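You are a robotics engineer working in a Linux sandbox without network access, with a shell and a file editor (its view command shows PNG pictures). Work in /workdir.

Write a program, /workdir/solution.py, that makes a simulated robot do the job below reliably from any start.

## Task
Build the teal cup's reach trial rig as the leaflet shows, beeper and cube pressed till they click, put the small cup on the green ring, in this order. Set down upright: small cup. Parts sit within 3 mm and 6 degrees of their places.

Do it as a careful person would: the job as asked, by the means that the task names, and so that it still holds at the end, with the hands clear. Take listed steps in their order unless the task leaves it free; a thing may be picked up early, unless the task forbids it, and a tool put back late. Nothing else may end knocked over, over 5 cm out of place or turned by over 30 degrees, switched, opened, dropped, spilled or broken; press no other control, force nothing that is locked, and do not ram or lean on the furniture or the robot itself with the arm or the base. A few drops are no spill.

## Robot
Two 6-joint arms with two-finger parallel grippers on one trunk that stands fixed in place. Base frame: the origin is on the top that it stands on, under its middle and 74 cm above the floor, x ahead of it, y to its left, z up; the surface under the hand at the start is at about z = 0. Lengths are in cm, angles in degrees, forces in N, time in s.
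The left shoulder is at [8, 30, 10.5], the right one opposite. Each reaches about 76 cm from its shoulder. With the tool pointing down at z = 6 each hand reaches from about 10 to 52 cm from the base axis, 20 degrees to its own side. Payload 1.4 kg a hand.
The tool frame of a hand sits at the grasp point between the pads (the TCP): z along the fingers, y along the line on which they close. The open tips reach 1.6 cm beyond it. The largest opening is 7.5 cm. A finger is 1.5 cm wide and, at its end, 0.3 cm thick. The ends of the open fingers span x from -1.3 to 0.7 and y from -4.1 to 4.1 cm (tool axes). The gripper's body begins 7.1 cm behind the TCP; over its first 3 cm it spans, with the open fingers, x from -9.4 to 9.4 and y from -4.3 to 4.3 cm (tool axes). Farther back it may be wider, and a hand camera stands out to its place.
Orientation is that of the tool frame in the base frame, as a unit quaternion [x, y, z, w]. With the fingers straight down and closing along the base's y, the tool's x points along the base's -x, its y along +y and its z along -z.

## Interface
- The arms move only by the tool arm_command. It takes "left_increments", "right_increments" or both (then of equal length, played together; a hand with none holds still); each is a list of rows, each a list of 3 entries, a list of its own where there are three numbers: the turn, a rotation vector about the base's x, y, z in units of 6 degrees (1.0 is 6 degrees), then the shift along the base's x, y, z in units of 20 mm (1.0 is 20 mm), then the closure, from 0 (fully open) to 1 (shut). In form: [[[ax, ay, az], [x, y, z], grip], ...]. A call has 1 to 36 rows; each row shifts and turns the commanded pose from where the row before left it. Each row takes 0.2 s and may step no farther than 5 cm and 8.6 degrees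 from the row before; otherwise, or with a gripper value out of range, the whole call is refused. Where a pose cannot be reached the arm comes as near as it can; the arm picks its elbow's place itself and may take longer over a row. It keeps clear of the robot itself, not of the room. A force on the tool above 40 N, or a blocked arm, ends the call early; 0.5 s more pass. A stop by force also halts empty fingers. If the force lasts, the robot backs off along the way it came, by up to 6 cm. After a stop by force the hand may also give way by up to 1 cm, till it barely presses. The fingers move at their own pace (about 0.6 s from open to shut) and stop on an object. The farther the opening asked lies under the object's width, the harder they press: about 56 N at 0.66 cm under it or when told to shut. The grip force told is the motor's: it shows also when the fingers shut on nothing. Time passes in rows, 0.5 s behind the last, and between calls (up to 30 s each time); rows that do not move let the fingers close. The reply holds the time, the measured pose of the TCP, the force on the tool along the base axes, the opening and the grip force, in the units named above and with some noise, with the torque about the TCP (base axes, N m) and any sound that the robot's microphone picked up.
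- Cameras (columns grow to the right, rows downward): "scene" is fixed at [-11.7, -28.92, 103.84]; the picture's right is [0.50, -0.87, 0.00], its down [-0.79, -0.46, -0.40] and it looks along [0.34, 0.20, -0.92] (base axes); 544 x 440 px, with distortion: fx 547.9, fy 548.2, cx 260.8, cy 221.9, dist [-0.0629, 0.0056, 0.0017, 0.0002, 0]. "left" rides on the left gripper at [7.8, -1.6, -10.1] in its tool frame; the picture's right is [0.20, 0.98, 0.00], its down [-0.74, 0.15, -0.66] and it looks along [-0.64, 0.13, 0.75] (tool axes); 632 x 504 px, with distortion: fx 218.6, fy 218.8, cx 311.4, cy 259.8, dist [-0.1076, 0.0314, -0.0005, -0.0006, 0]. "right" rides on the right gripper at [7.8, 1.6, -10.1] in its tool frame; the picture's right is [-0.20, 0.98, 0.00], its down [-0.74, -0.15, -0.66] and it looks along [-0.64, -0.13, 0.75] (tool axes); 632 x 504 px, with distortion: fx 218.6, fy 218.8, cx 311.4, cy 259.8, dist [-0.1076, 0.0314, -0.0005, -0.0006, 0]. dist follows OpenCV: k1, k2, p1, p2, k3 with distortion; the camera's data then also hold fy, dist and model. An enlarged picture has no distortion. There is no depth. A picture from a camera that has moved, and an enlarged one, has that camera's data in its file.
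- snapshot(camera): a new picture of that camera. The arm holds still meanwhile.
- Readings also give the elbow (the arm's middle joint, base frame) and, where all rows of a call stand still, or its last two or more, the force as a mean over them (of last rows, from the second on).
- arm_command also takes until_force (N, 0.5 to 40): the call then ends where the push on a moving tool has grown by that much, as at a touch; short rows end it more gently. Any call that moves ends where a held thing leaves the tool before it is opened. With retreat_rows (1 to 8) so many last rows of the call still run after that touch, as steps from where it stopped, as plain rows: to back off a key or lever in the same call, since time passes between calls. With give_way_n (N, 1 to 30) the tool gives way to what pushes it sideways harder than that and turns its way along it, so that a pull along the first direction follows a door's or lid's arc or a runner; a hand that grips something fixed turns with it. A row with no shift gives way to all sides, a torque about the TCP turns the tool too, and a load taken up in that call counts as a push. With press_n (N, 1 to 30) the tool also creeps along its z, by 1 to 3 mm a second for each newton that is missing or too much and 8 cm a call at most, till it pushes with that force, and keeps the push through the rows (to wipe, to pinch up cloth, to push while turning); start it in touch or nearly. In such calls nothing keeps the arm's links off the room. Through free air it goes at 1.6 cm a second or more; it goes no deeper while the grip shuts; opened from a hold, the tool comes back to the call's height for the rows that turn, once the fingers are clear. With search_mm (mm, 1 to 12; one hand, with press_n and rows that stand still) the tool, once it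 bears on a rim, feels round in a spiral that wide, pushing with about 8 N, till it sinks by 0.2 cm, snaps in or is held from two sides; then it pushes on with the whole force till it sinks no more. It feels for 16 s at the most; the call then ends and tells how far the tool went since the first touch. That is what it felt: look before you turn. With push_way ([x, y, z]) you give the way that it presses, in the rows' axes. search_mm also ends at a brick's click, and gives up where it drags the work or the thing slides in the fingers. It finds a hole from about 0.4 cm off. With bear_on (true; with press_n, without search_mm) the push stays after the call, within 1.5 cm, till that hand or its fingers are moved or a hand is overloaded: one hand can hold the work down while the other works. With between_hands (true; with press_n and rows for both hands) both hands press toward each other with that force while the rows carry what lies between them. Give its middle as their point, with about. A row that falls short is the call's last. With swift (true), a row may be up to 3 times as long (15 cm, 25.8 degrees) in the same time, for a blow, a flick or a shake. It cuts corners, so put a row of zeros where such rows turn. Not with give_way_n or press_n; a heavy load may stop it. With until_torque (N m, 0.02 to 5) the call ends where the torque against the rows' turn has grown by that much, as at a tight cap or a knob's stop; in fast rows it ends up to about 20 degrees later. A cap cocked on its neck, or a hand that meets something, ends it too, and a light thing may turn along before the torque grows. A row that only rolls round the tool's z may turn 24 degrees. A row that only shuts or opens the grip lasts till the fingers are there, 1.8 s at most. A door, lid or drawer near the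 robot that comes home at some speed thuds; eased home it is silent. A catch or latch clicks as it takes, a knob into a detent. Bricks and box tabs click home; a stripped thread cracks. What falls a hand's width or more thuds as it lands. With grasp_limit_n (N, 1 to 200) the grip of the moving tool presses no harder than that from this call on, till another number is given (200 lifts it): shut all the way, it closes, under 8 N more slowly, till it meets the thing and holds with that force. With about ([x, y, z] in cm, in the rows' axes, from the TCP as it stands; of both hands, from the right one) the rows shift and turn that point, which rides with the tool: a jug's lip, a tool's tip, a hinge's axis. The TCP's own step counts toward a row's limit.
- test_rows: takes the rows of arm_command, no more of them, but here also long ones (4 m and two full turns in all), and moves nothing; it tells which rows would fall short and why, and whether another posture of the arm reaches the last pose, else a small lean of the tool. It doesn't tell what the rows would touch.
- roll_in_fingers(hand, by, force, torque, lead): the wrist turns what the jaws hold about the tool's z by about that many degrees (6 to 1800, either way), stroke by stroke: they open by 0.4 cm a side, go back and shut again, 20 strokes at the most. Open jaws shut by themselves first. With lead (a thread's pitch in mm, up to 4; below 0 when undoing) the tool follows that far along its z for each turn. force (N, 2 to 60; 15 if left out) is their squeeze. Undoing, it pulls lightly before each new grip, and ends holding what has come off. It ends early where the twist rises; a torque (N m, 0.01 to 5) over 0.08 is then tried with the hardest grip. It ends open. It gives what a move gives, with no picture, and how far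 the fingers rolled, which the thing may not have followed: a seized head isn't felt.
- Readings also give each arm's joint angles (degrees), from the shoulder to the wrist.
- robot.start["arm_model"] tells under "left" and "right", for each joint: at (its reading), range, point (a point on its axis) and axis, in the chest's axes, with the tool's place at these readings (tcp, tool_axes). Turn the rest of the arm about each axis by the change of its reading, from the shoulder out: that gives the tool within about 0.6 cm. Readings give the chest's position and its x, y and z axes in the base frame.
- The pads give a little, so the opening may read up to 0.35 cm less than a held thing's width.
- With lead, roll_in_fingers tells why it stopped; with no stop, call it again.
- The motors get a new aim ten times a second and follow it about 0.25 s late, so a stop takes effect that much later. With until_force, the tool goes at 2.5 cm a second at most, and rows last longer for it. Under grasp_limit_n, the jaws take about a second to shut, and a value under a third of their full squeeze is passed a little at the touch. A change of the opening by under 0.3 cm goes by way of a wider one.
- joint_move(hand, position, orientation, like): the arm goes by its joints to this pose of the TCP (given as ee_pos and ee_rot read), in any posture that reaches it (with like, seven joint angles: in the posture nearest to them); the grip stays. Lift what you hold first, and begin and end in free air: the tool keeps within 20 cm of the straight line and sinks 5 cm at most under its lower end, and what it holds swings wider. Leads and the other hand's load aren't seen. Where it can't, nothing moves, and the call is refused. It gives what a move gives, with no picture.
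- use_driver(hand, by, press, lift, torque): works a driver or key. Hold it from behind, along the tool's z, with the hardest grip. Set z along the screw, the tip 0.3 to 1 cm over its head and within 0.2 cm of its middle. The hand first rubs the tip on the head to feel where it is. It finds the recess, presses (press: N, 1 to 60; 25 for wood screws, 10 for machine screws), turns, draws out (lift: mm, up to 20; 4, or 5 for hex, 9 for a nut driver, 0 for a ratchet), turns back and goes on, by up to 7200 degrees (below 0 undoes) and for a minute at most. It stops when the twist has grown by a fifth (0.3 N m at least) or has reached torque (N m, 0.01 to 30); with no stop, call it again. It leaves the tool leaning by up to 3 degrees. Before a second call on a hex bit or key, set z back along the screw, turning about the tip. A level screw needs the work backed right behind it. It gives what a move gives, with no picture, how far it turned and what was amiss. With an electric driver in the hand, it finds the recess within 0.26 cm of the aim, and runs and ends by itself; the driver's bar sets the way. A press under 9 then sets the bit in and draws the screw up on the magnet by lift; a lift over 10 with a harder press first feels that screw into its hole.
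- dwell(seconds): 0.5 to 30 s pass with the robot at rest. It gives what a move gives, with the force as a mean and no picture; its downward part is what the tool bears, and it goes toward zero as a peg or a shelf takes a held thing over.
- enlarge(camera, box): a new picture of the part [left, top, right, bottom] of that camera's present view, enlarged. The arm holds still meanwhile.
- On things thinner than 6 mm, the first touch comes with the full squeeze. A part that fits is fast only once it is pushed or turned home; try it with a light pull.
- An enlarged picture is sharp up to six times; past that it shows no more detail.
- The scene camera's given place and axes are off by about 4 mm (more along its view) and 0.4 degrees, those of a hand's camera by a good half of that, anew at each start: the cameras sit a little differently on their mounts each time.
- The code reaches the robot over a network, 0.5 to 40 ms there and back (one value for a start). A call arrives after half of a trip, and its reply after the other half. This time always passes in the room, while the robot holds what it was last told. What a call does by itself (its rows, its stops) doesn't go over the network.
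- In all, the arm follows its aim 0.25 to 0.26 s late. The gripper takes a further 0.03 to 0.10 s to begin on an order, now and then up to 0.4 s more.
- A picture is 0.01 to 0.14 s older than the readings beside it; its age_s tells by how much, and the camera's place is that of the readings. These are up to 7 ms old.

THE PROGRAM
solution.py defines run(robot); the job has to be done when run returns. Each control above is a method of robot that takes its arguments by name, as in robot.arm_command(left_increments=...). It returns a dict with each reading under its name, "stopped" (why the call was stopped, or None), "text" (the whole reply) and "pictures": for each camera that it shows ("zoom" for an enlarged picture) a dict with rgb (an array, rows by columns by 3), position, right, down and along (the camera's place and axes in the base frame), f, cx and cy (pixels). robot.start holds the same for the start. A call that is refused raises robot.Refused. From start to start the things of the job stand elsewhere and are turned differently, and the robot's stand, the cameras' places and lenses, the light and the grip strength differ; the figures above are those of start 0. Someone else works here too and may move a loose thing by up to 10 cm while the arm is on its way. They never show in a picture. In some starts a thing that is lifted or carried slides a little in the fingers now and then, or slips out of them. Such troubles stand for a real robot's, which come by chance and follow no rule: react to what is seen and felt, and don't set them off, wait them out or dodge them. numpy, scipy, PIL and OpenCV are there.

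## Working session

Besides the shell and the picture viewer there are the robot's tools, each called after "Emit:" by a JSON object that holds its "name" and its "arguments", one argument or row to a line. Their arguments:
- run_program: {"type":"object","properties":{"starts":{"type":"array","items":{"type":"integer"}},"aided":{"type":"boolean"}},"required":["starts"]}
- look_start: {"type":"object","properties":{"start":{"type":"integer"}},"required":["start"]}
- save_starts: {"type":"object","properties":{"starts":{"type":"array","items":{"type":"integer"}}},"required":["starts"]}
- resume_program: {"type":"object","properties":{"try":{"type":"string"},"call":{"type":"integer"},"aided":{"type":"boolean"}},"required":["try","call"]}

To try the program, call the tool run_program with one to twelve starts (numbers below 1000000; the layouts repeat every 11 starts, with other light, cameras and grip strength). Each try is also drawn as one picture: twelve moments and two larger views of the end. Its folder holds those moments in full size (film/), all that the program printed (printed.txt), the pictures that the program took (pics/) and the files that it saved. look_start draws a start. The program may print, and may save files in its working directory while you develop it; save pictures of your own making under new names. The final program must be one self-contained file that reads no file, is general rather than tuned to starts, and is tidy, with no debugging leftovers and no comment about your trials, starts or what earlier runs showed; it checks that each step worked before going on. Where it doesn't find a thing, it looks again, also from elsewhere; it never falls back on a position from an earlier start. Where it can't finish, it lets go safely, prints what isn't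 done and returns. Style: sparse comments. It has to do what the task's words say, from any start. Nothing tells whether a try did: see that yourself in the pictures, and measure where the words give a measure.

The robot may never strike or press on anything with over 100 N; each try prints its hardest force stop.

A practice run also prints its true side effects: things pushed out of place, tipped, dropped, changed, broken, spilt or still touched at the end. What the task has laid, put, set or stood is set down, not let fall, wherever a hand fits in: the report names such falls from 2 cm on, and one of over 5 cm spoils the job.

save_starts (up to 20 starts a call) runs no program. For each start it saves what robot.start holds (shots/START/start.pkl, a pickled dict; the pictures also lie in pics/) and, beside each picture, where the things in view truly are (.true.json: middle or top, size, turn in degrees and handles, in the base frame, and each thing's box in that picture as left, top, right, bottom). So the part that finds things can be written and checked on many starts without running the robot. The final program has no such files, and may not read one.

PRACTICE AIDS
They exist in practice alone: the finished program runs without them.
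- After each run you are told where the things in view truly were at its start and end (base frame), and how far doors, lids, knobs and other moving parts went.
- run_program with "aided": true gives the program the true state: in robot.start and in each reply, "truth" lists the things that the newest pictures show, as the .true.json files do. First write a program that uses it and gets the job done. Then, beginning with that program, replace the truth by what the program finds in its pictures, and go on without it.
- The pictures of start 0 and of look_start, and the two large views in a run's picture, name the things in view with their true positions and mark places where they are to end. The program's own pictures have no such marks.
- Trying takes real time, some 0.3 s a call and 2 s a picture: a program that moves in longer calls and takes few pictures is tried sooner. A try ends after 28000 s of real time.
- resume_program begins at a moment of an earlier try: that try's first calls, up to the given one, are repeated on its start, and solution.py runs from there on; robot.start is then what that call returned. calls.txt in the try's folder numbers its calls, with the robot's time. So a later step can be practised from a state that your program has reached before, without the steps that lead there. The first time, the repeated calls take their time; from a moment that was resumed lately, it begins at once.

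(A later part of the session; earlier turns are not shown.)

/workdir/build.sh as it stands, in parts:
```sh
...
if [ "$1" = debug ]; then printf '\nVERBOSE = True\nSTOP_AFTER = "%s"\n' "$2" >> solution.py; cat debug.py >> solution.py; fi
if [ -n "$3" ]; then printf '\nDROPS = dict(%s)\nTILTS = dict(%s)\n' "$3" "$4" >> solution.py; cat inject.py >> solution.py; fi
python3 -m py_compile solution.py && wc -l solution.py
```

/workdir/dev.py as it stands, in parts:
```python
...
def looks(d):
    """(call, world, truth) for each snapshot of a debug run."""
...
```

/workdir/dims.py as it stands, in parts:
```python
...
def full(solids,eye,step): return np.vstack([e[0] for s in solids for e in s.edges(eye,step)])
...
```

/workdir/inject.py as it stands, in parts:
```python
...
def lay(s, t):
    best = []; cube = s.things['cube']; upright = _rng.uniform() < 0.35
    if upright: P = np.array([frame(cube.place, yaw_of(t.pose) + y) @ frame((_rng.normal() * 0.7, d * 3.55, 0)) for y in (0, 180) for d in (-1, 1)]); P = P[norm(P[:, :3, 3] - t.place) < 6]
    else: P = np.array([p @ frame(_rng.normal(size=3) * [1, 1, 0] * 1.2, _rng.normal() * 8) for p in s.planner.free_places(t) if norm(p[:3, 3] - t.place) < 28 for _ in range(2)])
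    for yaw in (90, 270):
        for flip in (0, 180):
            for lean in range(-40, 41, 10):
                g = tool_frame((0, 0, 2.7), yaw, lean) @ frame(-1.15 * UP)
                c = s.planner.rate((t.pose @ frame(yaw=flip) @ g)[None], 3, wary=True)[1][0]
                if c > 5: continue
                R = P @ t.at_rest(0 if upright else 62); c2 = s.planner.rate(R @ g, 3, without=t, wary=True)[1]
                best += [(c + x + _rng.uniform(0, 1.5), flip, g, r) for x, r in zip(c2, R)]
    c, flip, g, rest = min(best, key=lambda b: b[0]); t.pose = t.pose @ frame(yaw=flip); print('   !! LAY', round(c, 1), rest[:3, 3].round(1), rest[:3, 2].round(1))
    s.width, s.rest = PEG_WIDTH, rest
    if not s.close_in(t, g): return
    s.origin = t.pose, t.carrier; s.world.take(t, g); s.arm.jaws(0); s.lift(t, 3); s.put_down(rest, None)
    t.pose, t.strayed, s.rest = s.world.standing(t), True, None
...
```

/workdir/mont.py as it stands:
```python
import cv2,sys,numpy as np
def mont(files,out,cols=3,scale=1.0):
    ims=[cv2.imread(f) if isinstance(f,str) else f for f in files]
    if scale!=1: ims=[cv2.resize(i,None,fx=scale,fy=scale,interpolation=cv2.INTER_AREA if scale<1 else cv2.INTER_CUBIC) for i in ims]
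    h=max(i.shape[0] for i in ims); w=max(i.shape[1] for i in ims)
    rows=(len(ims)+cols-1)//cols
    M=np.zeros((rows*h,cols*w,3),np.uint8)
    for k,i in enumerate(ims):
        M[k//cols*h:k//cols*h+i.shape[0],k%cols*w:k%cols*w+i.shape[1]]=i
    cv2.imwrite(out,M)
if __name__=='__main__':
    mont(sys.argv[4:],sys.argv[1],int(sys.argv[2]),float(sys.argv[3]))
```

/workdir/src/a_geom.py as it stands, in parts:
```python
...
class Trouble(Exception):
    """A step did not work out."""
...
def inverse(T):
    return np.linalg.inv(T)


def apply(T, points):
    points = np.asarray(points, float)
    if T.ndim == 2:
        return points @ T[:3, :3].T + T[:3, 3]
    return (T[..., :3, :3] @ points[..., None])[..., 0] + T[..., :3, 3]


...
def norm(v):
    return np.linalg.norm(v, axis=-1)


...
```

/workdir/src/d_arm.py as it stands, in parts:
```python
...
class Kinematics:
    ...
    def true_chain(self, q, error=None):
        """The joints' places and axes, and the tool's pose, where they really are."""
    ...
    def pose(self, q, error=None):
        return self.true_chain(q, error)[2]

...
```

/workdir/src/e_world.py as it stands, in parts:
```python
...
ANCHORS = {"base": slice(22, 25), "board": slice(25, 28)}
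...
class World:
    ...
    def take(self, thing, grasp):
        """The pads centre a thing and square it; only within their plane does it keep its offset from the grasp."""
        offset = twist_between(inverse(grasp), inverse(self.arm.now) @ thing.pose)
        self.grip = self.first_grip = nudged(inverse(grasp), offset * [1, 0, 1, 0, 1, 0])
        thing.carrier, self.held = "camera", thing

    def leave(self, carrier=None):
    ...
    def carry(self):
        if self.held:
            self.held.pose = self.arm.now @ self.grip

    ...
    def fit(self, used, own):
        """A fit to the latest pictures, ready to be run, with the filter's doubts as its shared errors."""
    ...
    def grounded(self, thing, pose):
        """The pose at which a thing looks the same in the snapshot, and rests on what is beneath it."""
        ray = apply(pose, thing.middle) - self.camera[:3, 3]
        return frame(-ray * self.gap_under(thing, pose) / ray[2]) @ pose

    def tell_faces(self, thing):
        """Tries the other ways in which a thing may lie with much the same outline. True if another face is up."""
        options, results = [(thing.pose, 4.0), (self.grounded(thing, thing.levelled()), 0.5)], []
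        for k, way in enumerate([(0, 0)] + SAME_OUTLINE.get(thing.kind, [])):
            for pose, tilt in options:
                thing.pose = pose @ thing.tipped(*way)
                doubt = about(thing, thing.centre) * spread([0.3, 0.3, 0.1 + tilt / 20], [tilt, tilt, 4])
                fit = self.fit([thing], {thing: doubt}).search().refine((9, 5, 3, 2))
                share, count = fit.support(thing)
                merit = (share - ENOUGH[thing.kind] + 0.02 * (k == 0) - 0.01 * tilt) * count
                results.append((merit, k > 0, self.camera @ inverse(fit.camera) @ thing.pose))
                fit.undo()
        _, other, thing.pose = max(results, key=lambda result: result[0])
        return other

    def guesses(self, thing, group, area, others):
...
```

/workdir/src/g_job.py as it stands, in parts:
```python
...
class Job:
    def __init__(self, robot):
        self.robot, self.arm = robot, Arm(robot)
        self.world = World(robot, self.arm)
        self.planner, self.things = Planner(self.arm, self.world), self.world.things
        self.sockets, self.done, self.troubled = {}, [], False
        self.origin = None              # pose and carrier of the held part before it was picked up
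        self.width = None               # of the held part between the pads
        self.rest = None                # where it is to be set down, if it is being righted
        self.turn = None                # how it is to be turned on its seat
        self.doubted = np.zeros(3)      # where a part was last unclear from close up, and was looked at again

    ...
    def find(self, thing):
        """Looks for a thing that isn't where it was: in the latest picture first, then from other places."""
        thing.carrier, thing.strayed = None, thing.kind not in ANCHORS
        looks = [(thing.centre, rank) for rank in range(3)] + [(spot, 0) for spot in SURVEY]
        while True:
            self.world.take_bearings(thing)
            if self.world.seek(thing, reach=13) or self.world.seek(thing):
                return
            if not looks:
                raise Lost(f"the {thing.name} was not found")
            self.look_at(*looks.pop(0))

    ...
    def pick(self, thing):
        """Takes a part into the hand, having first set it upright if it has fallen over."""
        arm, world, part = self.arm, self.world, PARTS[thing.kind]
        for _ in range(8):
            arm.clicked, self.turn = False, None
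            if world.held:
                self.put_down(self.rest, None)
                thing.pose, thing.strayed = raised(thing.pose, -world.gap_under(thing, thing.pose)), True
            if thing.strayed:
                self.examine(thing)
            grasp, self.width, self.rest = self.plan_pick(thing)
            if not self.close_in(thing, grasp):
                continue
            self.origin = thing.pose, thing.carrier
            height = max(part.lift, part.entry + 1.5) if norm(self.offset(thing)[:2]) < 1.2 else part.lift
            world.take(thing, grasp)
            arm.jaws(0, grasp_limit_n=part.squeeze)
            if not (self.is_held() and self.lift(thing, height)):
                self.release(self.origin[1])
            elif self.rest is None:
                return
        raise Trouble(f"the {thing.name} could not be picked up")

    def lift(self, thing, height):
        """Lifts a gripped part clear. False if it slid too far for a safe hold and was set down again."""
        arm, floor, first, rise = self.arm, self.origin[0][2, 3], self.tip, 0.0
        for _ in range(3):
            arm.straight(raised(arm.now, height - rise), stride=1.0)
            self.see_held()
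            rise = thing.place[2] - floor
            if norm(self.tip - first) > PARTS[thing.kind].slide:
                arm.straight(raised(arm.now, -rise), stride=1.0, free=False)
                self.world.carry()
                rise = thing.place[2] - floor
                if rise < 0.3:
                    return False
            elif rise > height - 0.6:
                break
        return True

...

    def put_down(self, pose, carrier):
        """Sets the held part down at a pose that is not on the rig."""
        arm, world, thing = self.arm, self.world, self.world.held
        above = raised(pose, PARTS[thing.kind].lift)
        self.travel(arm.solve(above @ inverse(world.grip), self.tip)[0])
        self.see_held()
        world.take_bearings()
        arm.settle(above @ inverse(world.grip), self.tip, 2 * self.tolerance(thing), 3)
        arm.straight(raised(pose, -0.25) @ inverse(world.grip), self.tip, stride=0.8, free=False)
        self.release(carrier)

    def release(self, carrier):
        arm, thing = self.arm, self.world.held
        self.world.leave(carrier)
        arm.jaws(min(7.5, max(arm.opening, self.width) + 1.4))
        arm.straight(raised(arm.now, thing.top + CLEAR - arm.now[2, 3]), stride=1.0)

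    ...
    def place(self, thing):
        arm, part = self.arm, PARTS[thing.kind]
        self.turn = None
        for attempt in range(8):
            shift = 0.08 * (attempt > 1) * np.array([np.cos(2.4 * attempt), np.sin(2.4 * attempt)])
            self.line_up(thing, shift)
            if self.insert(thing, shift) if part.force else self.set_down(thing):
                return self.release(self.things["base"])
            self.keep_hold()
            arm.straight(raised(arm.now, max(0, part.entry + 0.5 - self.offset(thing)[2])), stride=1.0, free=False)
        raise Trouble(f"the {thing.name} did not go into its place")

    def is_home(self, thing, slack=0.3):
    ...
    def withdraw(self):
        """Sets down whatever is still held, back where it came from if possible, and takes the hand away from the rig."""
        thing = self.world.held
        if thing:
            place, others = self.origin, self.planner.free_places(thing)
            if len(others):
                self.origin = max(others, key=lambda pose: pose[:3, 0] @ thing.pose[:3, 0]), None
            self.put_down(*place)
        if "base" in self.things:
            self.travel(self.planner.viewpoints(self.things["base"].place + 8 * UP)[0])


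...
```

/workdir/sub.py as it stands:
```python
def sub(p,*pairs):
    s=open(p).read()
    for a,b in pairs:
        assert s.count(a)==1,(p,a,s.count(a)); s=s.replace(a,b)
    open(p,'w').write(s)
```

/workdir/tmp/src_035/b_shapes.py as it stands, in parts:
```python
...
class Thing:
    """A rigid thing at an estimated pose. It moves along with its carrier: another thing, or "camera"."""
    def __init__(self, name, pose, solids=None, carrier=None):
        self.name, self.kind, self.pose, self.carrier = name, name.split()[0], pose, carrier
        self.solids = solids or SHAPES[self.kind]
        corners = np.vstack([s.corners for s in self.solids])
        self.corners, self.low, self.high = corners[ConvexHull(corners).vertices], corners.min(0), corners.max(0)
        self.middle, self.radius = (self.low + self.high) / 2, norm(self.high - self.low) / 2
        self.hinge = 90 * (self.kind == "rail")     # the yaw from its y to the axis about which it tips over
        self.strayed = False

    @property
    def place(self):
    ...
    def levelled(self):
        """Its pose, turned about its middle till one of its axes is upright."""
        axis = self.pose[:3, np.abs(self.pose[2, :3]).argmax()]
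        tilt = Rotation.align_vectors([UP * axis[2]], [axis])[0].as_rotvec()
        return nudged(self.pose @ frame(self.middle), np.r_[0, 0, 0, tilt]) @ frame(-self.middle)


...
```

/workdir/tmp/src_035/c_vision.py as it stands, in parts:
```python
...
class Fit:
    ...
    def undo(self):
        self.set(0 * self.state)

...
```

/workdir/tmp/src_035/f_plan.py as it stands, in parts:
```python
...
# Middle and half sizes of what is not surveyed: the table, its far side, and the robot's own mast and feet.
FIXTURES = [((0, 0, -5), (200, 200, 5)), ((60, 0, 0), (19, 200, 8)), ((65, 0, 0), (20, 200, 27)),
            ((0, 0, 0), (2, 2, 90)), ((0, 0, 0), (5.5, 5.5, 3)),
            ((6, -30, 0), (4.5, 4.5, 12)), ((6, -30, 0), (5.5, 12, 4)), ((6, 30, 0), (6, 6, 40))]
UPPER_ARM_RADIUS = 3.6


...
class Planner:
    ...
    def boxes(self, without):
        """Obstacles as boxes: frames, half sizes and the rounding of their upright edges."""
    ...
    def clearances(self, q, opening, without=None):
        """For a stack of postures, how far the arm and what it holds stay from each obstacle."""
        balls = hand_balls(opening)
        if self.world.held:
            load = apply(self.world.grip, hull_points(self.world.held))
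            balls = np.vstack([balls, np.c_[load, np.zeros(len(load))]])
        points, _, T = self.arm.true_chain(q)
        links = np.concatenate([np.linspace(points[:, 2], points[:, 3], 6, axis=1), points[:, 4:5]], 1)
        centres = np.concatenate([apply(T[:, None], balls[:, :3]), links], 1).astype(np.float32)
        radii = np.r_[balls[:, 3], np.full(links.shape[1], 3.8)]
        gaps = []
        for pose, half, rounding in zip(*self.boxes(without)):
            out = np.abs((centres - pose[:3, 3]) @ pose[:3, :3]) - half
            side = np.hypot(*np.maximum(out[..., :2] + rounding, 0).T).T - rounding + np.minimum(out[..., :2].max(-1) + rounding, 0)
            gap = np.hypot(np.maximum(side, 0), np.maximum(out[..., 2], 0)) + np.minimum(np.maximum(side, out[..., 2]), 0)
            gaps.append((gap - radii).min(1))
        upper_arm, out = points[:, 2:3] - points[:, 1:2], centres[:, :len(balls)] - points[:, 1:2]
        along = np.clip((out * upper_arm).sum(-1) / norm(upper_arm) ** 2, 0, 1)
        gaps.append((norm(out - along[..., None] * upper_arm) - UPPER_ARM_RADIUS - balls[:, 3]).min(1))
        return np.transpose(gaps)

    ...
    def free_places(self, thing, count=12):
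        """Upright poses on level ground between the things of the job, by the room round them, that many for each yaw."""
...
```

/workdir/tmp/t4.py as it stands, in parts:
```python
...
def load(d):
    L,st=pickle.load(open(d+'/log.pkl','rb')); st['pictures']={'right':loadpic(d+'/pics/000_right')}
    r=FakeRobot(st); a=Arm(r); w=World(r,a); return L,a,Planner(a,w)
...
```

View /workdir/tmp/v.png

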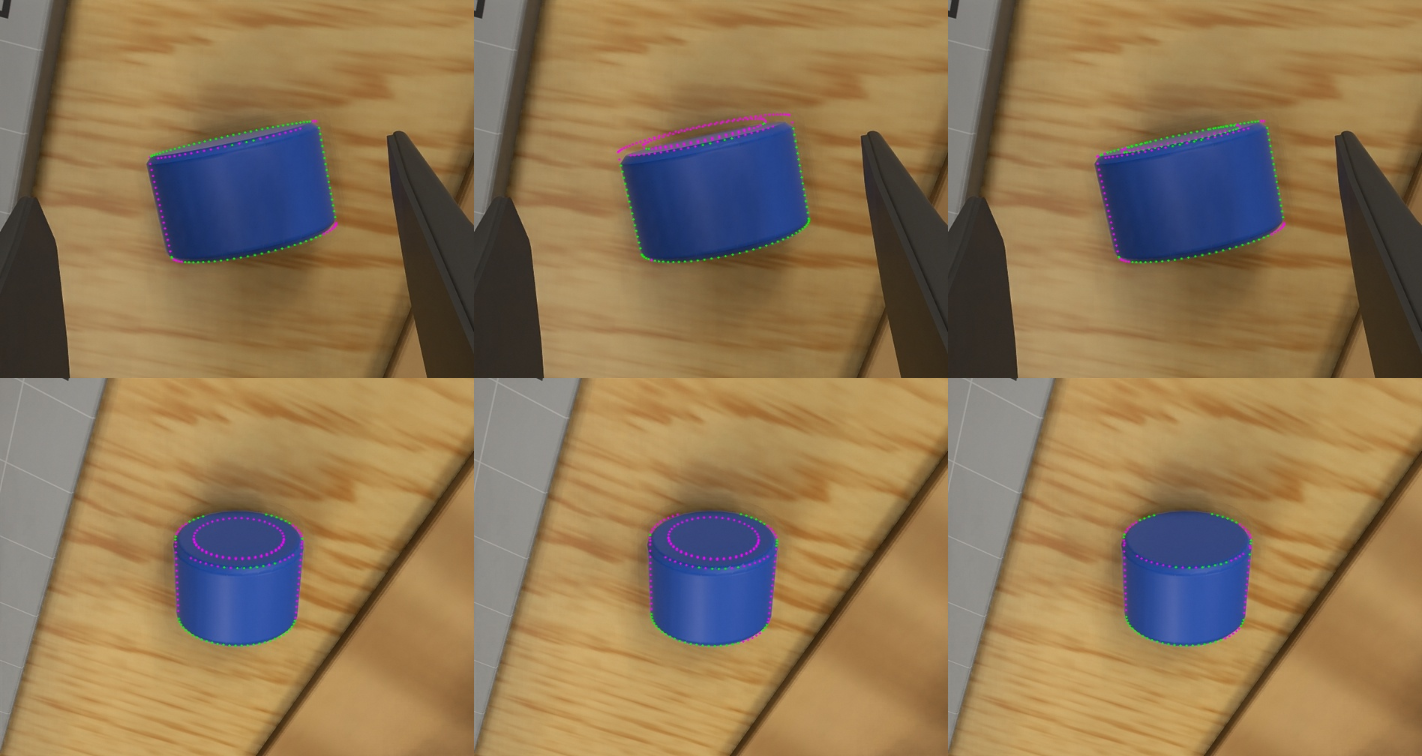

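```bash
cd /workdir; python3 - <<'E'
from sub import sub
sub('src/b_shapes.py',('''        self.strayed = False
''','''        self.strayed = False
        self.sureness = 0.0                         # of which face is up
'''))
sub('src/e_world.py',('''        """Tries the other ways in which a thing may lie with much the same outline. True if another face is up."""
        options, results = [(thing.pose, 4.0), (self.grounded(thing, thing.levelled()), 0.5)], []
''','''        """Tries the other ways in which a thing may lie with much the same outline.

        True if another face is up, and that is clearer than what earlier looks showed.
        """
        options, results = [(thing.pose, 4.0), (self.grounded(thing, thing.levelled()), 0.5)], ([], [(-np.inf, None)])
'''),
('''                results.append((merit, k > 0, self.camera @ inverse(fit.camera) @ thing.pose))
                fit.undo()
        _, other, thing.pose = max(results, key=lambda result: result[0])
        return other
''','''                results[k > 0].append((merit, self.camera @ inverse(fit.camera) @ thing.pose))
                fit.undo()
        (same, as_before), (other, turned) = (max(found, key=lambda pair: pair[0]) for found in results)
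        is_turned = other - same > thing.sureness
        thing.pose, thing.sureness = turned if is_turned else as_before, max(thing.sureness, abs(other - same))
        return is_turned
'''),
('''        thing.carrier, self.held = "camera", thing
''','''        thing.carrier, thing.sureness, self.held = "camera", 0.0, thing
'''))
sub('src/f_plan.py',('''        points, _, T = self.arm.true_chain(q)
        links = np.concatenate([np.linspace(points[:, 2], points[:, 3], 6, axis=1), points[:, 4:5]], 1)
''','''        points, axes, T = self.arm.true_chain(q)
        wrist = points[:, 4:5] - [[0], [WRIST_MOTOR]] * axes[:, 4:5]
        links = np.concatenate([np.linspace(points[:, 2], points[:, 3], 6, axis=1), wrist], 1)
'''),
('''UPPER_ARM_RADIUS = 3.6
''','''UPPER_ARM_RADIUS, LINK_RADIUS = 3.6, 3.8
WRIST_MOTOR = 3.0       # how far it stands out along the fifth joint's axis
'''),('np.full(links.shape[1], 3.8)','np.full(links.shape[1], LINK_RADIUS)'))
sub('src/g_job.py',('''        thing.carrier, thing.strayed = None, thing.kind not in ANCHORS
''','''        thing.carrier, thing.strayed, thing.sureness = None, thing.kind not in ANCHORS, 0.0
'''),
('''        self.origin = None              # pose and carrier of the held part before it was picked up
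''','''        self.origin = None              # where the held part was picked up, in the board's frame
'''),
('''        self.rest = None                # where it is to be set down, if it is being righted
''','''        self.rest = None                # where it is to be set down, if it is being righted or needs a new grip
'''),
('''            self.origin = thing.pose, thing.carrier
''','''            self.origin, carrier = inverse(self.things["board"].pose) @ thing.pose, thing.carrier
'''),
('self.release(self.origin[1])','self.release(carrier)'),
('self.origin[0][2, 3]','self.origin[2, 3]'),
('self.put_down(self.rest, None)','self.put_down(self.rest)'),
('def put_down(self, pose, carrier):','def put_down(self, pose):'),
('''stride=0.8, free=False)
        self.release(carrier)
''','''stride=0.8, free=False)
        self.release(None)
'''),
('''        for attempt in range(8):
            shift =''','''        for attempt in range(6):
            shift ='''),
('''        raise Trouble(f"the {thing.name} did not go into its place")
''','''        if thing.kind != "screen":
            self.rest = self.things["board"].pose @ self.origin
        raise Trouble(f"the {thing.name} did not go into its place")
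'''),
('''            place, others = self.origin, self.planner.free_places(thing)
            if len(others):
                self.origin = max(others, key=lambda pose: pose[:3, 0] @ thing.pose[:3, 0]), None
            self.put_down(*place)
''','''            board, others = self.things["board"].pose, self.planner.free_places(thing)
            place = board @ self.origin
            if len(others):
                self.origin = inverse(board) @ max(others, key=lambda pose: pose[:3, 0] @ thing.pose[:3, 0])
            self.put_down(place)
'''))
sub('inject.py',("s.origin = t.pose, t.carrier;","s.origin = inverse(s.things['board'].pose) @ t.pose;"),("s.put_down(rest, None)","s.put_down(rest)"))
open('inject.py','a').write('''
if DROPS.get('jam'):
    _insert = Job.insert; _n = {}
    def insert(s, t, shift):
        _n[t.name] = _n.get(t.name, 0) + 1
        if t.kind in DROPS['jam'].split() and _n[t.name] <= 6: return False
        return _insert(s, t, shift)
    Job.insert = insert
''')
E
cat > t62.py <<'E'
# how near does the enlarged wrist come in ordinary runs?
from dev import *
import itertools
worst=[]
for d in sorted(glob.glob('runs/032_start*')):
    for c,s,make,truth in looks(d):
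        if not s['things']: continue
        w=make(); w.carry(); P=Planner(w.arm,w); p,ax,T=w.arm.true_chain(w.arm.q); b=p[4]-3*ax[4]
        g=min(norm(np.maximum(np.abs(apply(inverse(pose),b))-half,0))-3.8 for pose,half,_ in zip(*P.boxes(None)))
        worst.append((round(float(g),1),d[-3:],c))
print(sorted(worst)[:10], p[4], b)
E
OMP_NUM_THREADS=1 python3 t62.py;  OMP_NUM_THREADS=1 python3 t58.py | grep "^post \["
```

```text
[(-0.9, '164', 119), (-0.9, '164', 123), (-0.7, '166', 120), (-0.6, '166', 124), (-0.3, '155', 97), (-0.1, '161', 101), (-0.0, '155', 100), (0.2, '161', 97), (0.4, '156', 126), (0.6, '156', 131)] [ 22.56 -21.05  29.83] [ 25.21 -19.64  29.82]
post [7.9 8.9 8.7 8.7 8.9 8.9 7.3 6.2 5.9 6.3 6.9 6.9] [22.5   7.65  6.3 ]
post [ 1.8  2.9  4.3  5.5  5.2  5.2  2.9  0.8 -0.5 -0.2  0.4  0.4] [21.26  1.27  6.3 ]
```

```bash
cd /workdir; cat > t62.py <<'E'
from dev import *
worst=[]
for d in sorted(glob.glob('runs/032_start*')+glob.glob('runs/029_start*')):
    m=None
    for c,s,make,truth in looks(d):
        if not s['things']: continue
        if m is None: w=m=make()
        w.arm.q,w.arm.error=s['q'],s['error']; w.things={n:Thing(n,p) for n,(p,_) in s['things'].items()}
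        P=Planner(w.arm,w); p,ax,T=w.arm.true_chain(w.arm.q); b=p[4]-3*ax[4]
        g=[norm(np.maximum(np.abs(apply(inverse(pose),b))-half,0))-3.8 for pose,half,_ in zip(*P.boxes(None))]
        if min(g)<1: worst.append((round(float(min(g)),1),d[-3:],c,int(np.argmin(g)),s['held'],b.round(1).tolist(),[u['centre'] for u in truth if 'leaflet' in u['name']]))
for x in sorted(worst,key=lambda x:x[0])[:24]: print(x)
E
OMP_NUM_THREADS=1 python3 t62.py; python3 - <<'E'
import json,glob
seen=set()
for f in sorted(glob.glob('/workdir/shots/*/pics/*.true.json')):
    J=json.load(open(f)); J=J if isinstance(J,list) else J.get('things',J)
    for t in J:
        if 'centre' in t and t['centre'][0]>34 and t['centre'][2]+t['size'][2]/2>6.5 and -75<t['centre'][1]<35:
            k=(t['name'],tuple(round(v) for v in t['centre']))
            if k not in seen: seen.add(k); print(t['name'],t['centre'],t['size'],t['yaw'],t.get('tilt'))
E
```

```text
(-1.1, '145', 137, 2, None, [42.3, 8.7, 24.8], [[53.0, 16.5, 13.3]])
(-0.9, '164', 119, 2, None, [42.1, 11.2, 25.4], [[53.4, 16.8, 13.3]])
(-0.9, '164', 123, 2, 'screen', [42.3, 11.3, 28.0], [[53.4, 16.8, 13.3]])
(-0.8, '145', 142, 2, 'screen', [42.3, 8.6, 28.4], [[53.0, 16.5, 13.3]])
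(-0.7, '166', 120, 2, None, [41.9, 10.4, 24.8], [[53.0, 16.5, 13.3]])
(-0.6, '166', 124, 2, 'screen', [42.0, 10.4, 28.1], [[53.0, 16.5, 13.3]])
(-0.4, '142', 101, 2, None, [41.6, 11.8, 25.1], [[53.4, 16.8, 13.3]])
(-0.3, '144', 103, 2, None, [41.5, 10.6, 24.9], [[53.0, 16.5, 13.3]])
(-0.3, '155', 97, 2, None, [41.5, 10.9, 24.8], [[53.0, 16.5, 13.3]])
(-0.2, '142', 108, 2, 'screen', [41.5, 11.7, 28.1], [[53.4, 16.8, 13.3]])
(-0.2, '144', 106, 2, 'screen', [41.5, 10.5, 28.0], [[53.0, 16.5, 13.3]])
(-0.1, '161', 101, 2, 'screen', [41.3, -6.8, 27.0], [[53.0, -3.5, 13.3]])
(-0.0, '155', 100, 2, 'screen', [41.3, 10.9, 28.0], [[53.0, 16.5, 13.3]])
(0.2, '161', 97, 2, None, [41.0, -6.7, 24.3], [[53.0, -3.5, 13.3]])
(0.4, '139', 118, 2, 'screen', [40.8, -6.6, 27.2], [[53.0, -3.5, 13.3]])
(0.4, '156', 126, 2, None, [40.8, 9.6, 24.8], [[53.0, 16.5, 13.3]])
(0.5, '139', 115, 2, None, [40.7, -6.5, 24.3], [[53.0, -3.5, 13.3]])
(0.6, '156', 131, 2, 'screen', [40.8, 9.8, 28.1], [[53.0, 16.5, 13.3]])
(0.9, '164', 113, 2, None, [42.6, 11.2, 31.1], [[53.4, 16.8, 13.3]])
(1.0, '166', 115, 2, None, [42.6, 10.4, 31.1], [[53.0, 16.5, 13.3]])
red tomato tub [45.9, -42.2, 4.1] [6.6, 6.6, 8.1] -41.0 0
trial rig leaflet [53.0, 16.5, 13.3] [42.0, 19.3, 26.5] -90.0 0Traceback (most recent call last):
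  File "<stdin>", line 6, in <module>
KeyError: 'size'
```

```bash
cd /workdir; python3 - <<'E'
import json,glob
seen=set()
for f in sorted(glob.glob('/workdir/shots/*/pics/*.true.json')):
    J=json.load(open(f)); J=J if isinstance(J,list) else J.get('things',J)
    for t in J:
        if 'size' in t and t['centre'][0]>37 and t['centre'][2]+t['size'][2]/2>6.5 and -85<t['centre'][1]<35:
            k=(t['name'],tuple(round(v) for v in t['centre']))
            if k not in seen: seen.add(k); print(t['name'],t['centre'],t['size'],t['yaw'],t.get('tilt'))
E
python3 - <<'E'
import cv2,glob
f=sorted(glob.glob('/workdir/runs/032_start164/pics/*right.png'))
import numpy as np
cv2.imwrite('/workdir/tmp/v.png',np.hstack([cv2.imread('/workdir/runs/032_start164/pics/000_scene.png')[:440],cv2.imread('/workdir/runs/032_start164/pics/000_right.png')[:440]]))
E
```

```text
Traceback (most recent call last):
  File "<stdin>", line 6, in <module>
KeyError: 'centre'
```

View /workdir/tmp/v.png

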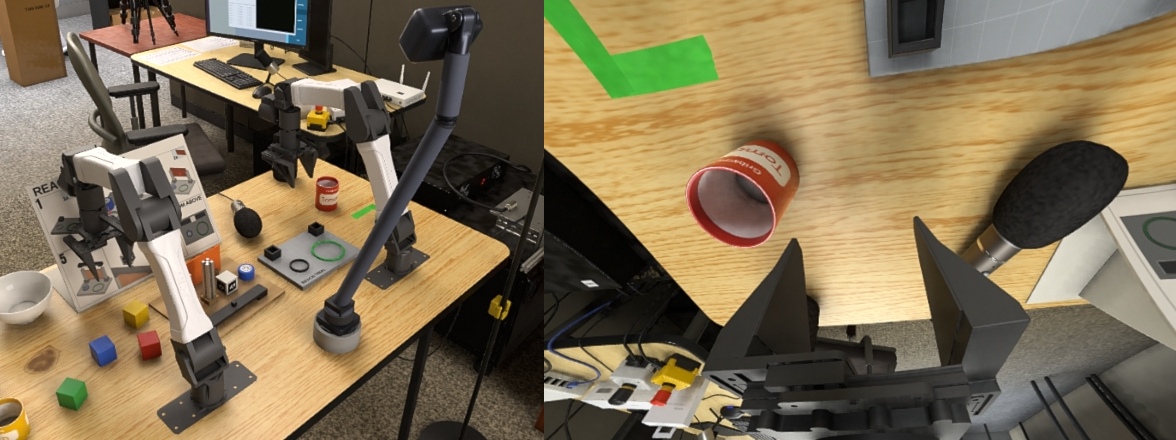

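```bash
cd /workdir; python3 - <<'E'
import json,glob
seen=set()
for f in sorted(glob.glob('/workdir/shots/*/pics/*.true.json')):
    J=json.load(open(f)); J=J if isinstance(J,list) else J.get('things',J)
    for t in J:
        if 'size' in t and 'centre' in t and t['centre'][0]>37 and t['centre'][2]+t['size'][2]/2>6.5 and -95<t['centre'][1]<35:
            k=(t['name'],tuple(round(v/3) for v in t['centre']))
            if k not in seen: seen.add(k); print(t['name'],t['centre'],t['size'],t['yaw'],t.get('tilt'))
E
```

```text
red tomato tub [45.9, -42.2, 4.1] [6.6, 6.6, 8.1] -41.0 0
trial rig leaflet [53.0, 16.5, 13.3] [42.0, 19.3, 26.5] -90.0 0
microphone [47.5, -14.4, 2.8] [4.1, 4.1, 16.8] -26.0 82
red tomato tub [43.0, -43.1, 4.1] [6.6, 6.6, 8.1] -16.0 0
red tomato tub [38.0, -38.6, 4.1] [6.6, 6.6, 8.1] -19.0 0
foam windscreen [42.0, -11.7, 3.7] [7.1, 7.1, 9.4] -26.0 82
foam windscreen [42.0, -31.7, 3.7] [7.1, 7.1, 9.4] -26.0 82
microphone [47.5, -34.4, 2.8] [4.1, 4.1, 16.8] -26.0 82
cereal bowl [52.0, 27.0, 3.4] [15.0, 14.8, 6.8] -90.0 0
red tomato tub [45.2, -44.9, 4.1] [6.6, 6.6, 8.1] -36.0 0
foam windscreen [42.0, -21.7, 3.7] [7.1, 7.1, 9.4] -26.0 82
microphone [47.5, -24.4, 2.8] [4.1, 4.1, 16.8] -26.0 82
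```

```bash
cd /workdir; python3 - <<'E'
from sub import sub
sub('src/f_plan.py',('''FIXTURES = [((0, 0, -5), (200, 200, 5)), ((60, 0, 0), (19, 200, 8)), ((65, 0, 0), (20, 200, 27)),
''','''FIXTURES = [((0, 0, -5), (200, 200, 5)),
            ((61, 0, 0), (20, 200, 8)), ((65, 0, 0), (20, 200, 18)), ((67.5, 0, 0), (20, 200, 27)),
'''))
E
OMP_NUM_THREADS=1 python3 t62.py; ./build.sh debug none "jam='post rail cube beeper'"
```

```text
2101 solution.py
```

Emit:
{"name": "run_program", "arguments": {
  "starts": [187,188,189,190],
  "aided": true
}}

```text
start 187: the program ran to its end; ended at 2374 s after 1126 calls; force stops 0; side effects: none; picture: runs/039_start187/film.png
truly, at the start (base frame, cm): trial base middle [25.5, -19.3, 1.8], turned -93.0 degrees; slotted post middle [24.1, 17.8, 6.3], turned -102.0 degrees; slotted post middle [22.8, 11.4, 6.3], turned -102.0 degrees; orange screen middle [28.8, 8.1, 4.6], turned -102.0 degrees; top rail middle [15.8, 11.8, 2.3], turned -102.0 degrees; marker cube middle [21.7, 6.0, 2.6], turned -102.0 degrees; blue beeper middle [20.4, -0.3, 2.0], turned -102.0 degrees; small cup middle [27.1, -42.5, 4.1], turned -129.0 degrees; green ring top [22.8, -23.1, 1.4], turned -93.0 degrees; yellow wooden block middle [33.0, 29.0, 2.0], turned -76.0 degrees; red tomato tub middle [45.9, -42.2, 4.1], turned -41.0 degrees; trial rig leaflet middle [53.0, 16.5, 13.3], turned -90.0 degrees; blue wooden block middle [28.0, 40.0, 2.0], turned -93.0 degrees; microphone mute button middle [50.6, -16.0, 4.3], slid to -0.0 (shut 0.0, open 0.2); microphone middle [47.5, -14.4, 2.8], turned -26.0 degrees; red wooden block middle [23.0, 32.0, 2.0], turned -110.0 degrees
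truly, at the end (base frame, cm): trial base middle [25.5, -19.3, 1.8], turned -93.0 degrees; slotted post middle [31.4, -11.6, 6.9], turned -93.0 degrees; slotted post middle [30.6, -27.6, 6.9], turned -93.0 degrees; orange screen middle [30.9, -19.7, 7.4], turned -93.0 degrees; top rail middle [16.0, 9.0, 2.3], turned -102.0 degrees; marker cube middle [21.7, 6.0, 2.6], turned -102.0 degrees; blue beeper middle [23.8, -13.2, 2.6], turned -125.0 degrees; small cup middle [27.1, -42.5, 4.1], turned -129.0 degrees; green ring top [22.8, -23.1, 1.4], turned -93.0 degrees; blue wooden block middle [28.0, 40.0, 2.0], turned -93.0 degrees; green wooden block middle [22.0, 50.0, 2.0], turned -59.0 degrees; cereal bowl middle [52.0, 47.0, 3.4], turned -90.0 degrees; yellow wooden block middle [33.0, 29.0, 2.0], turned -76.0 degrees; red wooden block middle [23.0, 32.0, 2.0], turned -110.0 degrees; foam windscreen middle [42.0, -11.7, 3.7], turned -26.0 degrees; grey tray middle [47.0, 73.0, 1.8], turned 0.0 degrees
truly, parts that move: microphone mute button slides from 0 (shut) to 2 (open) mm: -0 at the start, -0 to -0 on the way, -0 at the end
OK Setback: the beeper did not go into its place.
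   !! EXAM 77 beeper [19.7  0.2  2. ] 0 False true ([20.5, -0.3, 2.0], -102.0, 0)
Setback: the post 2 did not go into its place.
   !! EXAM 172 post 2 [21.7 11.9  6.3] 0 False true ([22.8, 11.4, 6.3], -103.0, 0)
Setback: the arm was held up (it fell short).
Setback: the post 1 did not go into its place.
   !! EXAM 285 post 1 [22.8 18.3  6.3] 0 False true ([24.1, 17.7, 6.3], -102.0, 0)
   !! 372 arm_command stopped in row 8 (right hand): the held thing left the tool; the commanded pose is now the measureSetback: the arm was held up (stopped in row 8 (right hand): the held thing left the tool; the commanded pose is now the   !! find rail
   !! ENDS 378 rail 10 False 0.0
   !! EXAM 379 rail [15.1  8.6  2.2] 89 True true ([16.1, 8.3, 2.3], -81.0, 90)
   !! RIGHT 15 > 14 at [16.  9.  2.] tilt 90
   !! MOVED 380 top rail [16.1  8.3  2.3] -> [17.4 11.1  2.3] -81.0 90
   !! EXAM 385 rail [16.2 11.4  2.3] 89 True true ([17.4, 11.1, 2.3], -81.0, 90)
   !! RIGHT 7 > 6 at [16.  9.  2.] tilt 90
   !! EXAM 406 rail [15.   9.2  2.3] 89 True true ([16.0, 8.9, 2.3], 78.0, 90)
   !! RIGHT 7 > 6 at [16.  9.  2.] tilt 90
   !! EXAM 426 rail [15.   9.3  2.3] 89 True true ([16.0, 9.0, 2.3], 78.0, 90)
   !! RIGHT 7 > 6 at [16.  9.  2.] tilt 90
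   !! EXAM 447 rail [15.1  9.4  2.3] 89 True true ([16.1, 9.1, 2.3], 78.0, 90)
   !! RIGHT 7 > 6 at [16.  9.  2.] tilt 90
   !! EXAM 466 rail [14.9  9.4  2.3] 89 True true ([16.0, 9.1, 2.3], 78.0, 90)
   !! RIGHT

start 188: the program ran to its end; ended at 1383 s after 710 calls; force stops 0; side effects: none; picture: runs/039_start188/film.png
truly, at the start (base frame, cm): trial base middle [23.2, -21.1, 1.8], turned -74.0 degrees; slotted post middle [29.8, 17.3, 6.3], turned -86.0 degrees; slotted post middle [30.2, 10.8, 6.3], turned -86.0 degrees; orange screen middle [36.9, 9.3, 4.6], turned -86.0 degrees; top rail middle [23.3, 9.3, 2.3], turned -86.0 degrees; marker cube middle [30.6, 5.3, 2.6], turned -86.0 degrees; blue beeper middle [31.1, -1.2, 2.0], turned -86.0 degrees; small cup middle [20.4, -47.5, 4.1], turned -128.0 degrees; green ring top [21.9, -25.7, 1.4], turned -74.0 degrees; yellow wooden block middle [33.0, 29.0, 2.0], turned -76.0 degrees; red tomato tub middle [43.0, -43.1, 4.1], turned -16.0 degrees; blue wooden block middle [28.0, 40.0, 2.0], turned -93.0 degrees; trial rig leaflet middle [53.0, 16.5, 13.3], turned -90.0 degrees; microphone mute button middle [50.6, -16.0, 4.3], slid to -0.0 (shut 0.0, open 0.2); microphone middle [47.5, -14.4, 2.8], turned -26.0 degrees; red wooden block middle [23.0, 32.0, 2.0], turned -110.0 degrees
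truly, at the end (base frame, cm): trial base middle [23.2, -21.1, 1.8], turned -74.0 degrees; slotted post middle [26.4, -12.0, 6.9], turned -74.0 degrees; slotted post middle [30.7, -27.4, 6.9], turned -74.0 degrees; orange screen middle [28.5, -19.7, 7.4], turned -74.0 degrees; top rail middle [28.5, -19.6, 12.9], turned -74.0 degrees; marker cube middle [28.5, -19.6, 15.0], turned -74.0 degrees; blue beeper middle [19.7, -15.9, 2.6], turned -88.0 degrees; small cup middle [21.9, -25.7, 5.5], turned 54.0 degrees; green ring top [21.9, -25.7, 1.4], turned -74.0 degrees; blue wooden block middle [28.0, 40.0, 2.0], turned -93.0 degrees; green wooden block middle [22.0, 50.0, 2.0], turned -59.0 degrees; yellow corn tub middle [23.0, 62.0, 2.8], turned -60.0 degrees; cereal bowl middle [52.0, 47.0, 3.4], turned -90.0 degrees; red wooden block middle [23.0, 32.0, 2.0], turned -110.0 degrees; yellow wooden block middle [33.0, 29.0, 2.0], turned -76.0 degrees; grey tray middle [47.0, 73.0, 1.8], turned 0.0 degrees
truly, parts that move: microphone mute button slides from 0 (shut) to 2 (open) mm: -0 at the start, -0 to -0 on the way, -0 at the end
OK Setback: the beeper did not go into its place.
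   !! EXAM 76 beeper [31.6 -1.4  2. ] 0 False true ([31.3, -1.1, 2.0], -86.0, 0)
Setback: the post 2 did not go into its place.
   !! EXAM 174 post 2 [30.6 10.4  6.3] 0 False true ([30.3, 10.7, 6.3], -85.0, 0)
Setback: the arm was held up (it fell short).
Setback: the post 1 did not go into its place.
Setback: the arm was held up (it fell short).
   !! find post 1
   !! EXAM 322 post 1 [30.4 11.7  3.3] 74 True true ([30.2, 12.7, 3.0], -84.0, 90)
   !! RIGHT 50 > -56 at [14.  2.  0.] tilt 0
   !! find post 1
   !! ENDS 326 post 1 10 True 0.9
   !! EXAM 327 post 1 [30.4 13.4  2.6] 92 True true ([30.2, 12.7, 3.0], -84.0, 90)
   !! RIGHT 40 > -48 at [29. -1.  1.] tilt 0
   !! ENDS 334 post 1 0 False 0.0
   !! ENDS 337 post 1 10 True 0.3
   !! EXAM 338 post 1 [30.5 12.4  3. ] 90 True true ([30.2, 12.7, 3.0], -84.0, 90)
   !! RIGHT 46 > -44 at [29. -1.  1.] tilt 0
   !! ENDS 344 post 1 0 False 0.0
   !! EXAM 348 post 1 [30.5 12.4  3. ] 90 True true ([30.2, 12.7, 3.0], -84.0, 90)
   !! RIGHT 46 > -44 at [29. -1.  1.] tilt 0
   !! ENDS 354 post 1 0 False 0.0
Setback: the arm was held up (it fell short).
   !! EXAM 372 post 1 [28.9 -0.5  6.3] 0 False true ([28.7, -0.4, 6.3], -26.0, 0)
Setback: the arm was held up (it fell short).
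Setback: the rail did not go into its place.
   !! EXAM 546 rail [23.5  9.1  2.3] 0 False true ([23.3, 9.3, 2.3], -86.0, 0)
Setback: the cube did not go into its place.
Setback: the arm was held up (it fell short

start 189: the program ran to its end; ended at 450 s after 195 calls; force stops 0; side effects: none; picture: runs/039_start189/film.png
truly, at the start (base frame, cm): trial base middle [23.6, -18.4, 1.8], turned -75.0 degrees; slotted post middle [29.6, 17.6, 6.3], turned -95.0 degrees; slotted post middle [29.0, 11.2, 6.3], turned -95.0 degrees; orange screen middle [35.3, 8.6, 4.6], turned -95.0 degrees; top rail middle [22.0, 10.7, 2.3], turned -95.0 degrees; marker cube middle [28.6, 5.7, 2.6], turned -95.0 degrees; blue beeper middle [28.0, -0.8, 2.0], turned -95.0 degrees; small cup middle [27.7, -41.5, 4.1], turned -96.0 degrees; green ring top [22.2, -22.9, 1.4], turned -75.0 degrees; yellow wooden block middle [33.0, 29.0, 2.0], turned -76.0 degrees; blue wooden block middle [28.0, 40.0, 2.0], turned -93.0 degrees; trial rig leaflet middle [53.0, 16.5, 13.3], turned -90.0 degrees; microphone mute button middle [50.6, -16.0, 4.3], slid to -0.0 (shut 0.0, open 0.2); microphone middle [47.5, -14.4, 2.8], turned -26.0 degrees; red wooden block middle [23.0, 32.0, 2.0], turned -110.0 degrees; foam windscreen middle [42.0, -11.7, 3.7], turned -26.0 degrees
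truly, at the end (base frame, cm): trial base middle [23.6, -18.4, 1.8], turned -75.0 degrees; slotted post middle [29.7, 22.4, 2.3], turned 85.0 degrees; slotted post middle [29.9, 14.8, 4.4], turned -91.0 degrees; orange screen middle [35.3, 8.6, 4.6], turned -95.0 degrees; top rail middle [22.0, 10.7, 2.3], turned -95.0 degrees; marker cube middle [28.6, 5.7, 2.6], turned -95.0 degrees; blue beeper middle [20.1, -13.1, 2.6], turned -87.0 degrees; small cup middle [27.7, -41.5, 4.1], turned -96.0 degrees; green ring top [22.2, -22.9, 1.4], turned -75.0 degrees; blue wooden block middle [28.0, 40.0, 2.0], turned -93.0 degrees; green wooden block middle [22.0, 50.0, 2.0], turned -59.0 degrees; cereal bowl middle [52.0, 47.0, 3.4], turned -90.0 degrees; yellow wooden block middle [33.0, 29.0, 2.0], turned -76.0 degrees; red wooden block middle [23.0, 32.0, 2.0], turned -110.0 degrees; grey tray middle [47.0, 73.0, 1.8], turned 0.0 degrees; foam windscreen middle [42.0, -11.7, 3.7], turned -26.0 degrees
truly, parts that move: microphone mute button slides from 0 (shut) to 2 (open) mm: -0 at the start, -0 to -0 on the way, -0 at the end
OK Setback: the beeper did not go into its place.
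   !! EXAM 66 beeper [29.9 -1.8  2. ] 0 False true ([27.9, -1.1, 2.0], -95.0, 0)
Setback: the post 2 did not go into its place.
   !! find post 2
   !! ENDS 171 post 2 10 False 0.0
   !! EXAM 172 post 2 [31.8 13.3  3. ] 99 True true ([29.2, 14.3, 5.4], -95.0, 45)
   !! RIGHT 41 > -40 at [28. -1.  1.] tilt 0
   !! EXAM 183 post 2 [33.4 14.4  1.8] 90 True true ([29.2, 14.3, 5.4], -95.0, 45)
   !! RIGHT 42 > -48 at [14.  2.  0.] tilt 0
   !! MOVED 184 slotted post [29.2 14.3  5.4] -> [29.7 22.4  2.3] 85.0 103
   !! MOVED 184 slotted post [29.7 22.4  2.3] -> [29.9 14.8  4.4] -90.0 64
   !! ENDS 185 post 2 10 False 0.0
   !! find post 2
   !! ENDS 188 post 2 10 False 0.0
   !! EXAM 189 post 2 [37.2 22.4  2.9] 71 True true ([29.7, 22.4, 2.3], 85.0, 103)
   !! RIGHT 33 > -36 at [28. -1.  1.] tilt 0
   !! find post 2
   !! ENDS 193 post 2 10 False 0.0
   !! EXAM 194 post 2 [34.5 13.9  1.8] 90 True true ([29.9, 14.8, 4.4], -91.0, 64)
Stopped: the post 2 lies where the hand cannot get at it.
Not in place: post 1, post 2, cube, screen, rail, cup

start 190: the program ran to its end; ended at 1072 s after 565 calls; force stops 0; side effects: none; picture: runs/039_start190/film.png
truly, at the start (base frame, cm): trial base middle [22.6, -44.6, 1.8], turned -107.0 degrees; slotted post middle [21.5, -2.6, 6.3], turned -90.0 degrees; slotted post middle [21.5, -9.1, 6.3], turned -90.0 degrees; orange screen middle [27.9, -11.1, 4.6], turned -90.0 degrees; top rail middle [14.4, -10.1, 2.3], turned -90.0 degrees; marker cube middle [21.4, -14.6, 2.6], turned -90.0 degrees; blue beeper middle [21.4, -21.1, 2.0], turned -90.0 degrees; small cup middle [25.6, -67.4, 4.1], turned -95.0 degrees; green ring top [19.0, -47.7, 1.4], turned -107.0 degrees; foam windscreen middle [42.0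, -31.7, 3.7], turned -26.0 degrees; microphone middle [47.5, -34.4, 2.8], turned -26.0 degrees; microphone mute button middle [50.6, -36.0, 4.3], slid to -0.0 (shut 0.0, open 0.2); cereal bowl middle [52.0, 27.0, 3.4], turned -90.0 degrees; blue wooden block middle [28.0, 20.0, 2.0], turned -93.0 degrees; green wooden block middle [22.0, 30.0, 2.0], turned -59.0 degrees; yellow corn tub middle [23.0, 42.0, 2.8], turned -60.0 degrees
truly, at the end (base frame, cm): trial base middle [22.6, -44.6, 1.8], turned -107.0 degrees; slotted post middle [30.2, -38.5, 6.9], turned -107.0 degrees; slotted post middle [25.5, -53.8, 6.9], turned -107.0 degrees; orange screen middle [27.8, -46.1, 7.4], turned 73.0 degrees; top rail middle [27.8, -46.2, 12.9], turned -107.0 degrees; marker cube middle [27.8, -46.2, 15.0], turned 163.0 degrees; blue beeper middle [22.5, -38.3, 2.6], turned -137.0 degrees; small cup middle [19.1, -47.7, 5.5], turned -64.0 degrees; green ring top [19.0, -47.7, 1.4], turned -107.0 degrees; yellow corn tub middle [23.0, 42.0, 2.8], turned -60.0 degrees; grey tray middle [47.0, 53.0, 1.8], turned 0.0 degrees; green wooden block middle [22.0, 30.0, 2.0], turned -59.0 degrees; cereal bowl middle [52.0, 27.0, 3.4], turned -90.0 degrees; blue wooden block middle [28.0, 20.0, 2.0], turned -93.0 degrees; foam windscreen middle [42.0, -31.7, 3.7], turned -26.0 degrees; red tomato tub middle [41.3, -59.5, 4.1], turned 25.0 degrees
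truly, parts that move: microphone mute button slides from 0 (shut) to 2 (open) mm: -0 at the start, -0 to -0 on the way, -0 at the end
OK    !! MOVED 6 blue beeper [ 21.4 -21.1   2. ] -> [ 24.4 -20.7   2. ] -91.0 0
Setback: the beeper did not go into its place.
   !! EXAM 64 beeper [ 24.  -20.4   2. ] 0 False true ([24.3, -20.8, 2.0], -91.0, 0)
Setback: the post 2 did not go into its place.
   !! EXAM 166 post 2 [20.4 -9.   6.3] 0 False true ([21.4, -9.2, 6.3], -90.0, 0)
Setback: the arm was held up (it fell short).
Setback: the post 1 did not go into its place.
   !! EXAM 267 post 1 [20.1 -2.4  6.3] 0 False true ([21.4, -2.6, 6.3], -90.0, 0)
Setback: the rail did not go into its place.
   !! EXAM 404 rail [ 13.4 -10.4   2.3] 0 False true ([14.3, -10.3, 2.3], -90.0, 0)
Setback: the arm was held up (it fell short).
Setback: the cube did not go into its place.
   !! EXAM 507 cube [ 20.8 -14.4   2.6] 0 False true ([21.4, -14.6, 2.6], -90.0, 0)
```

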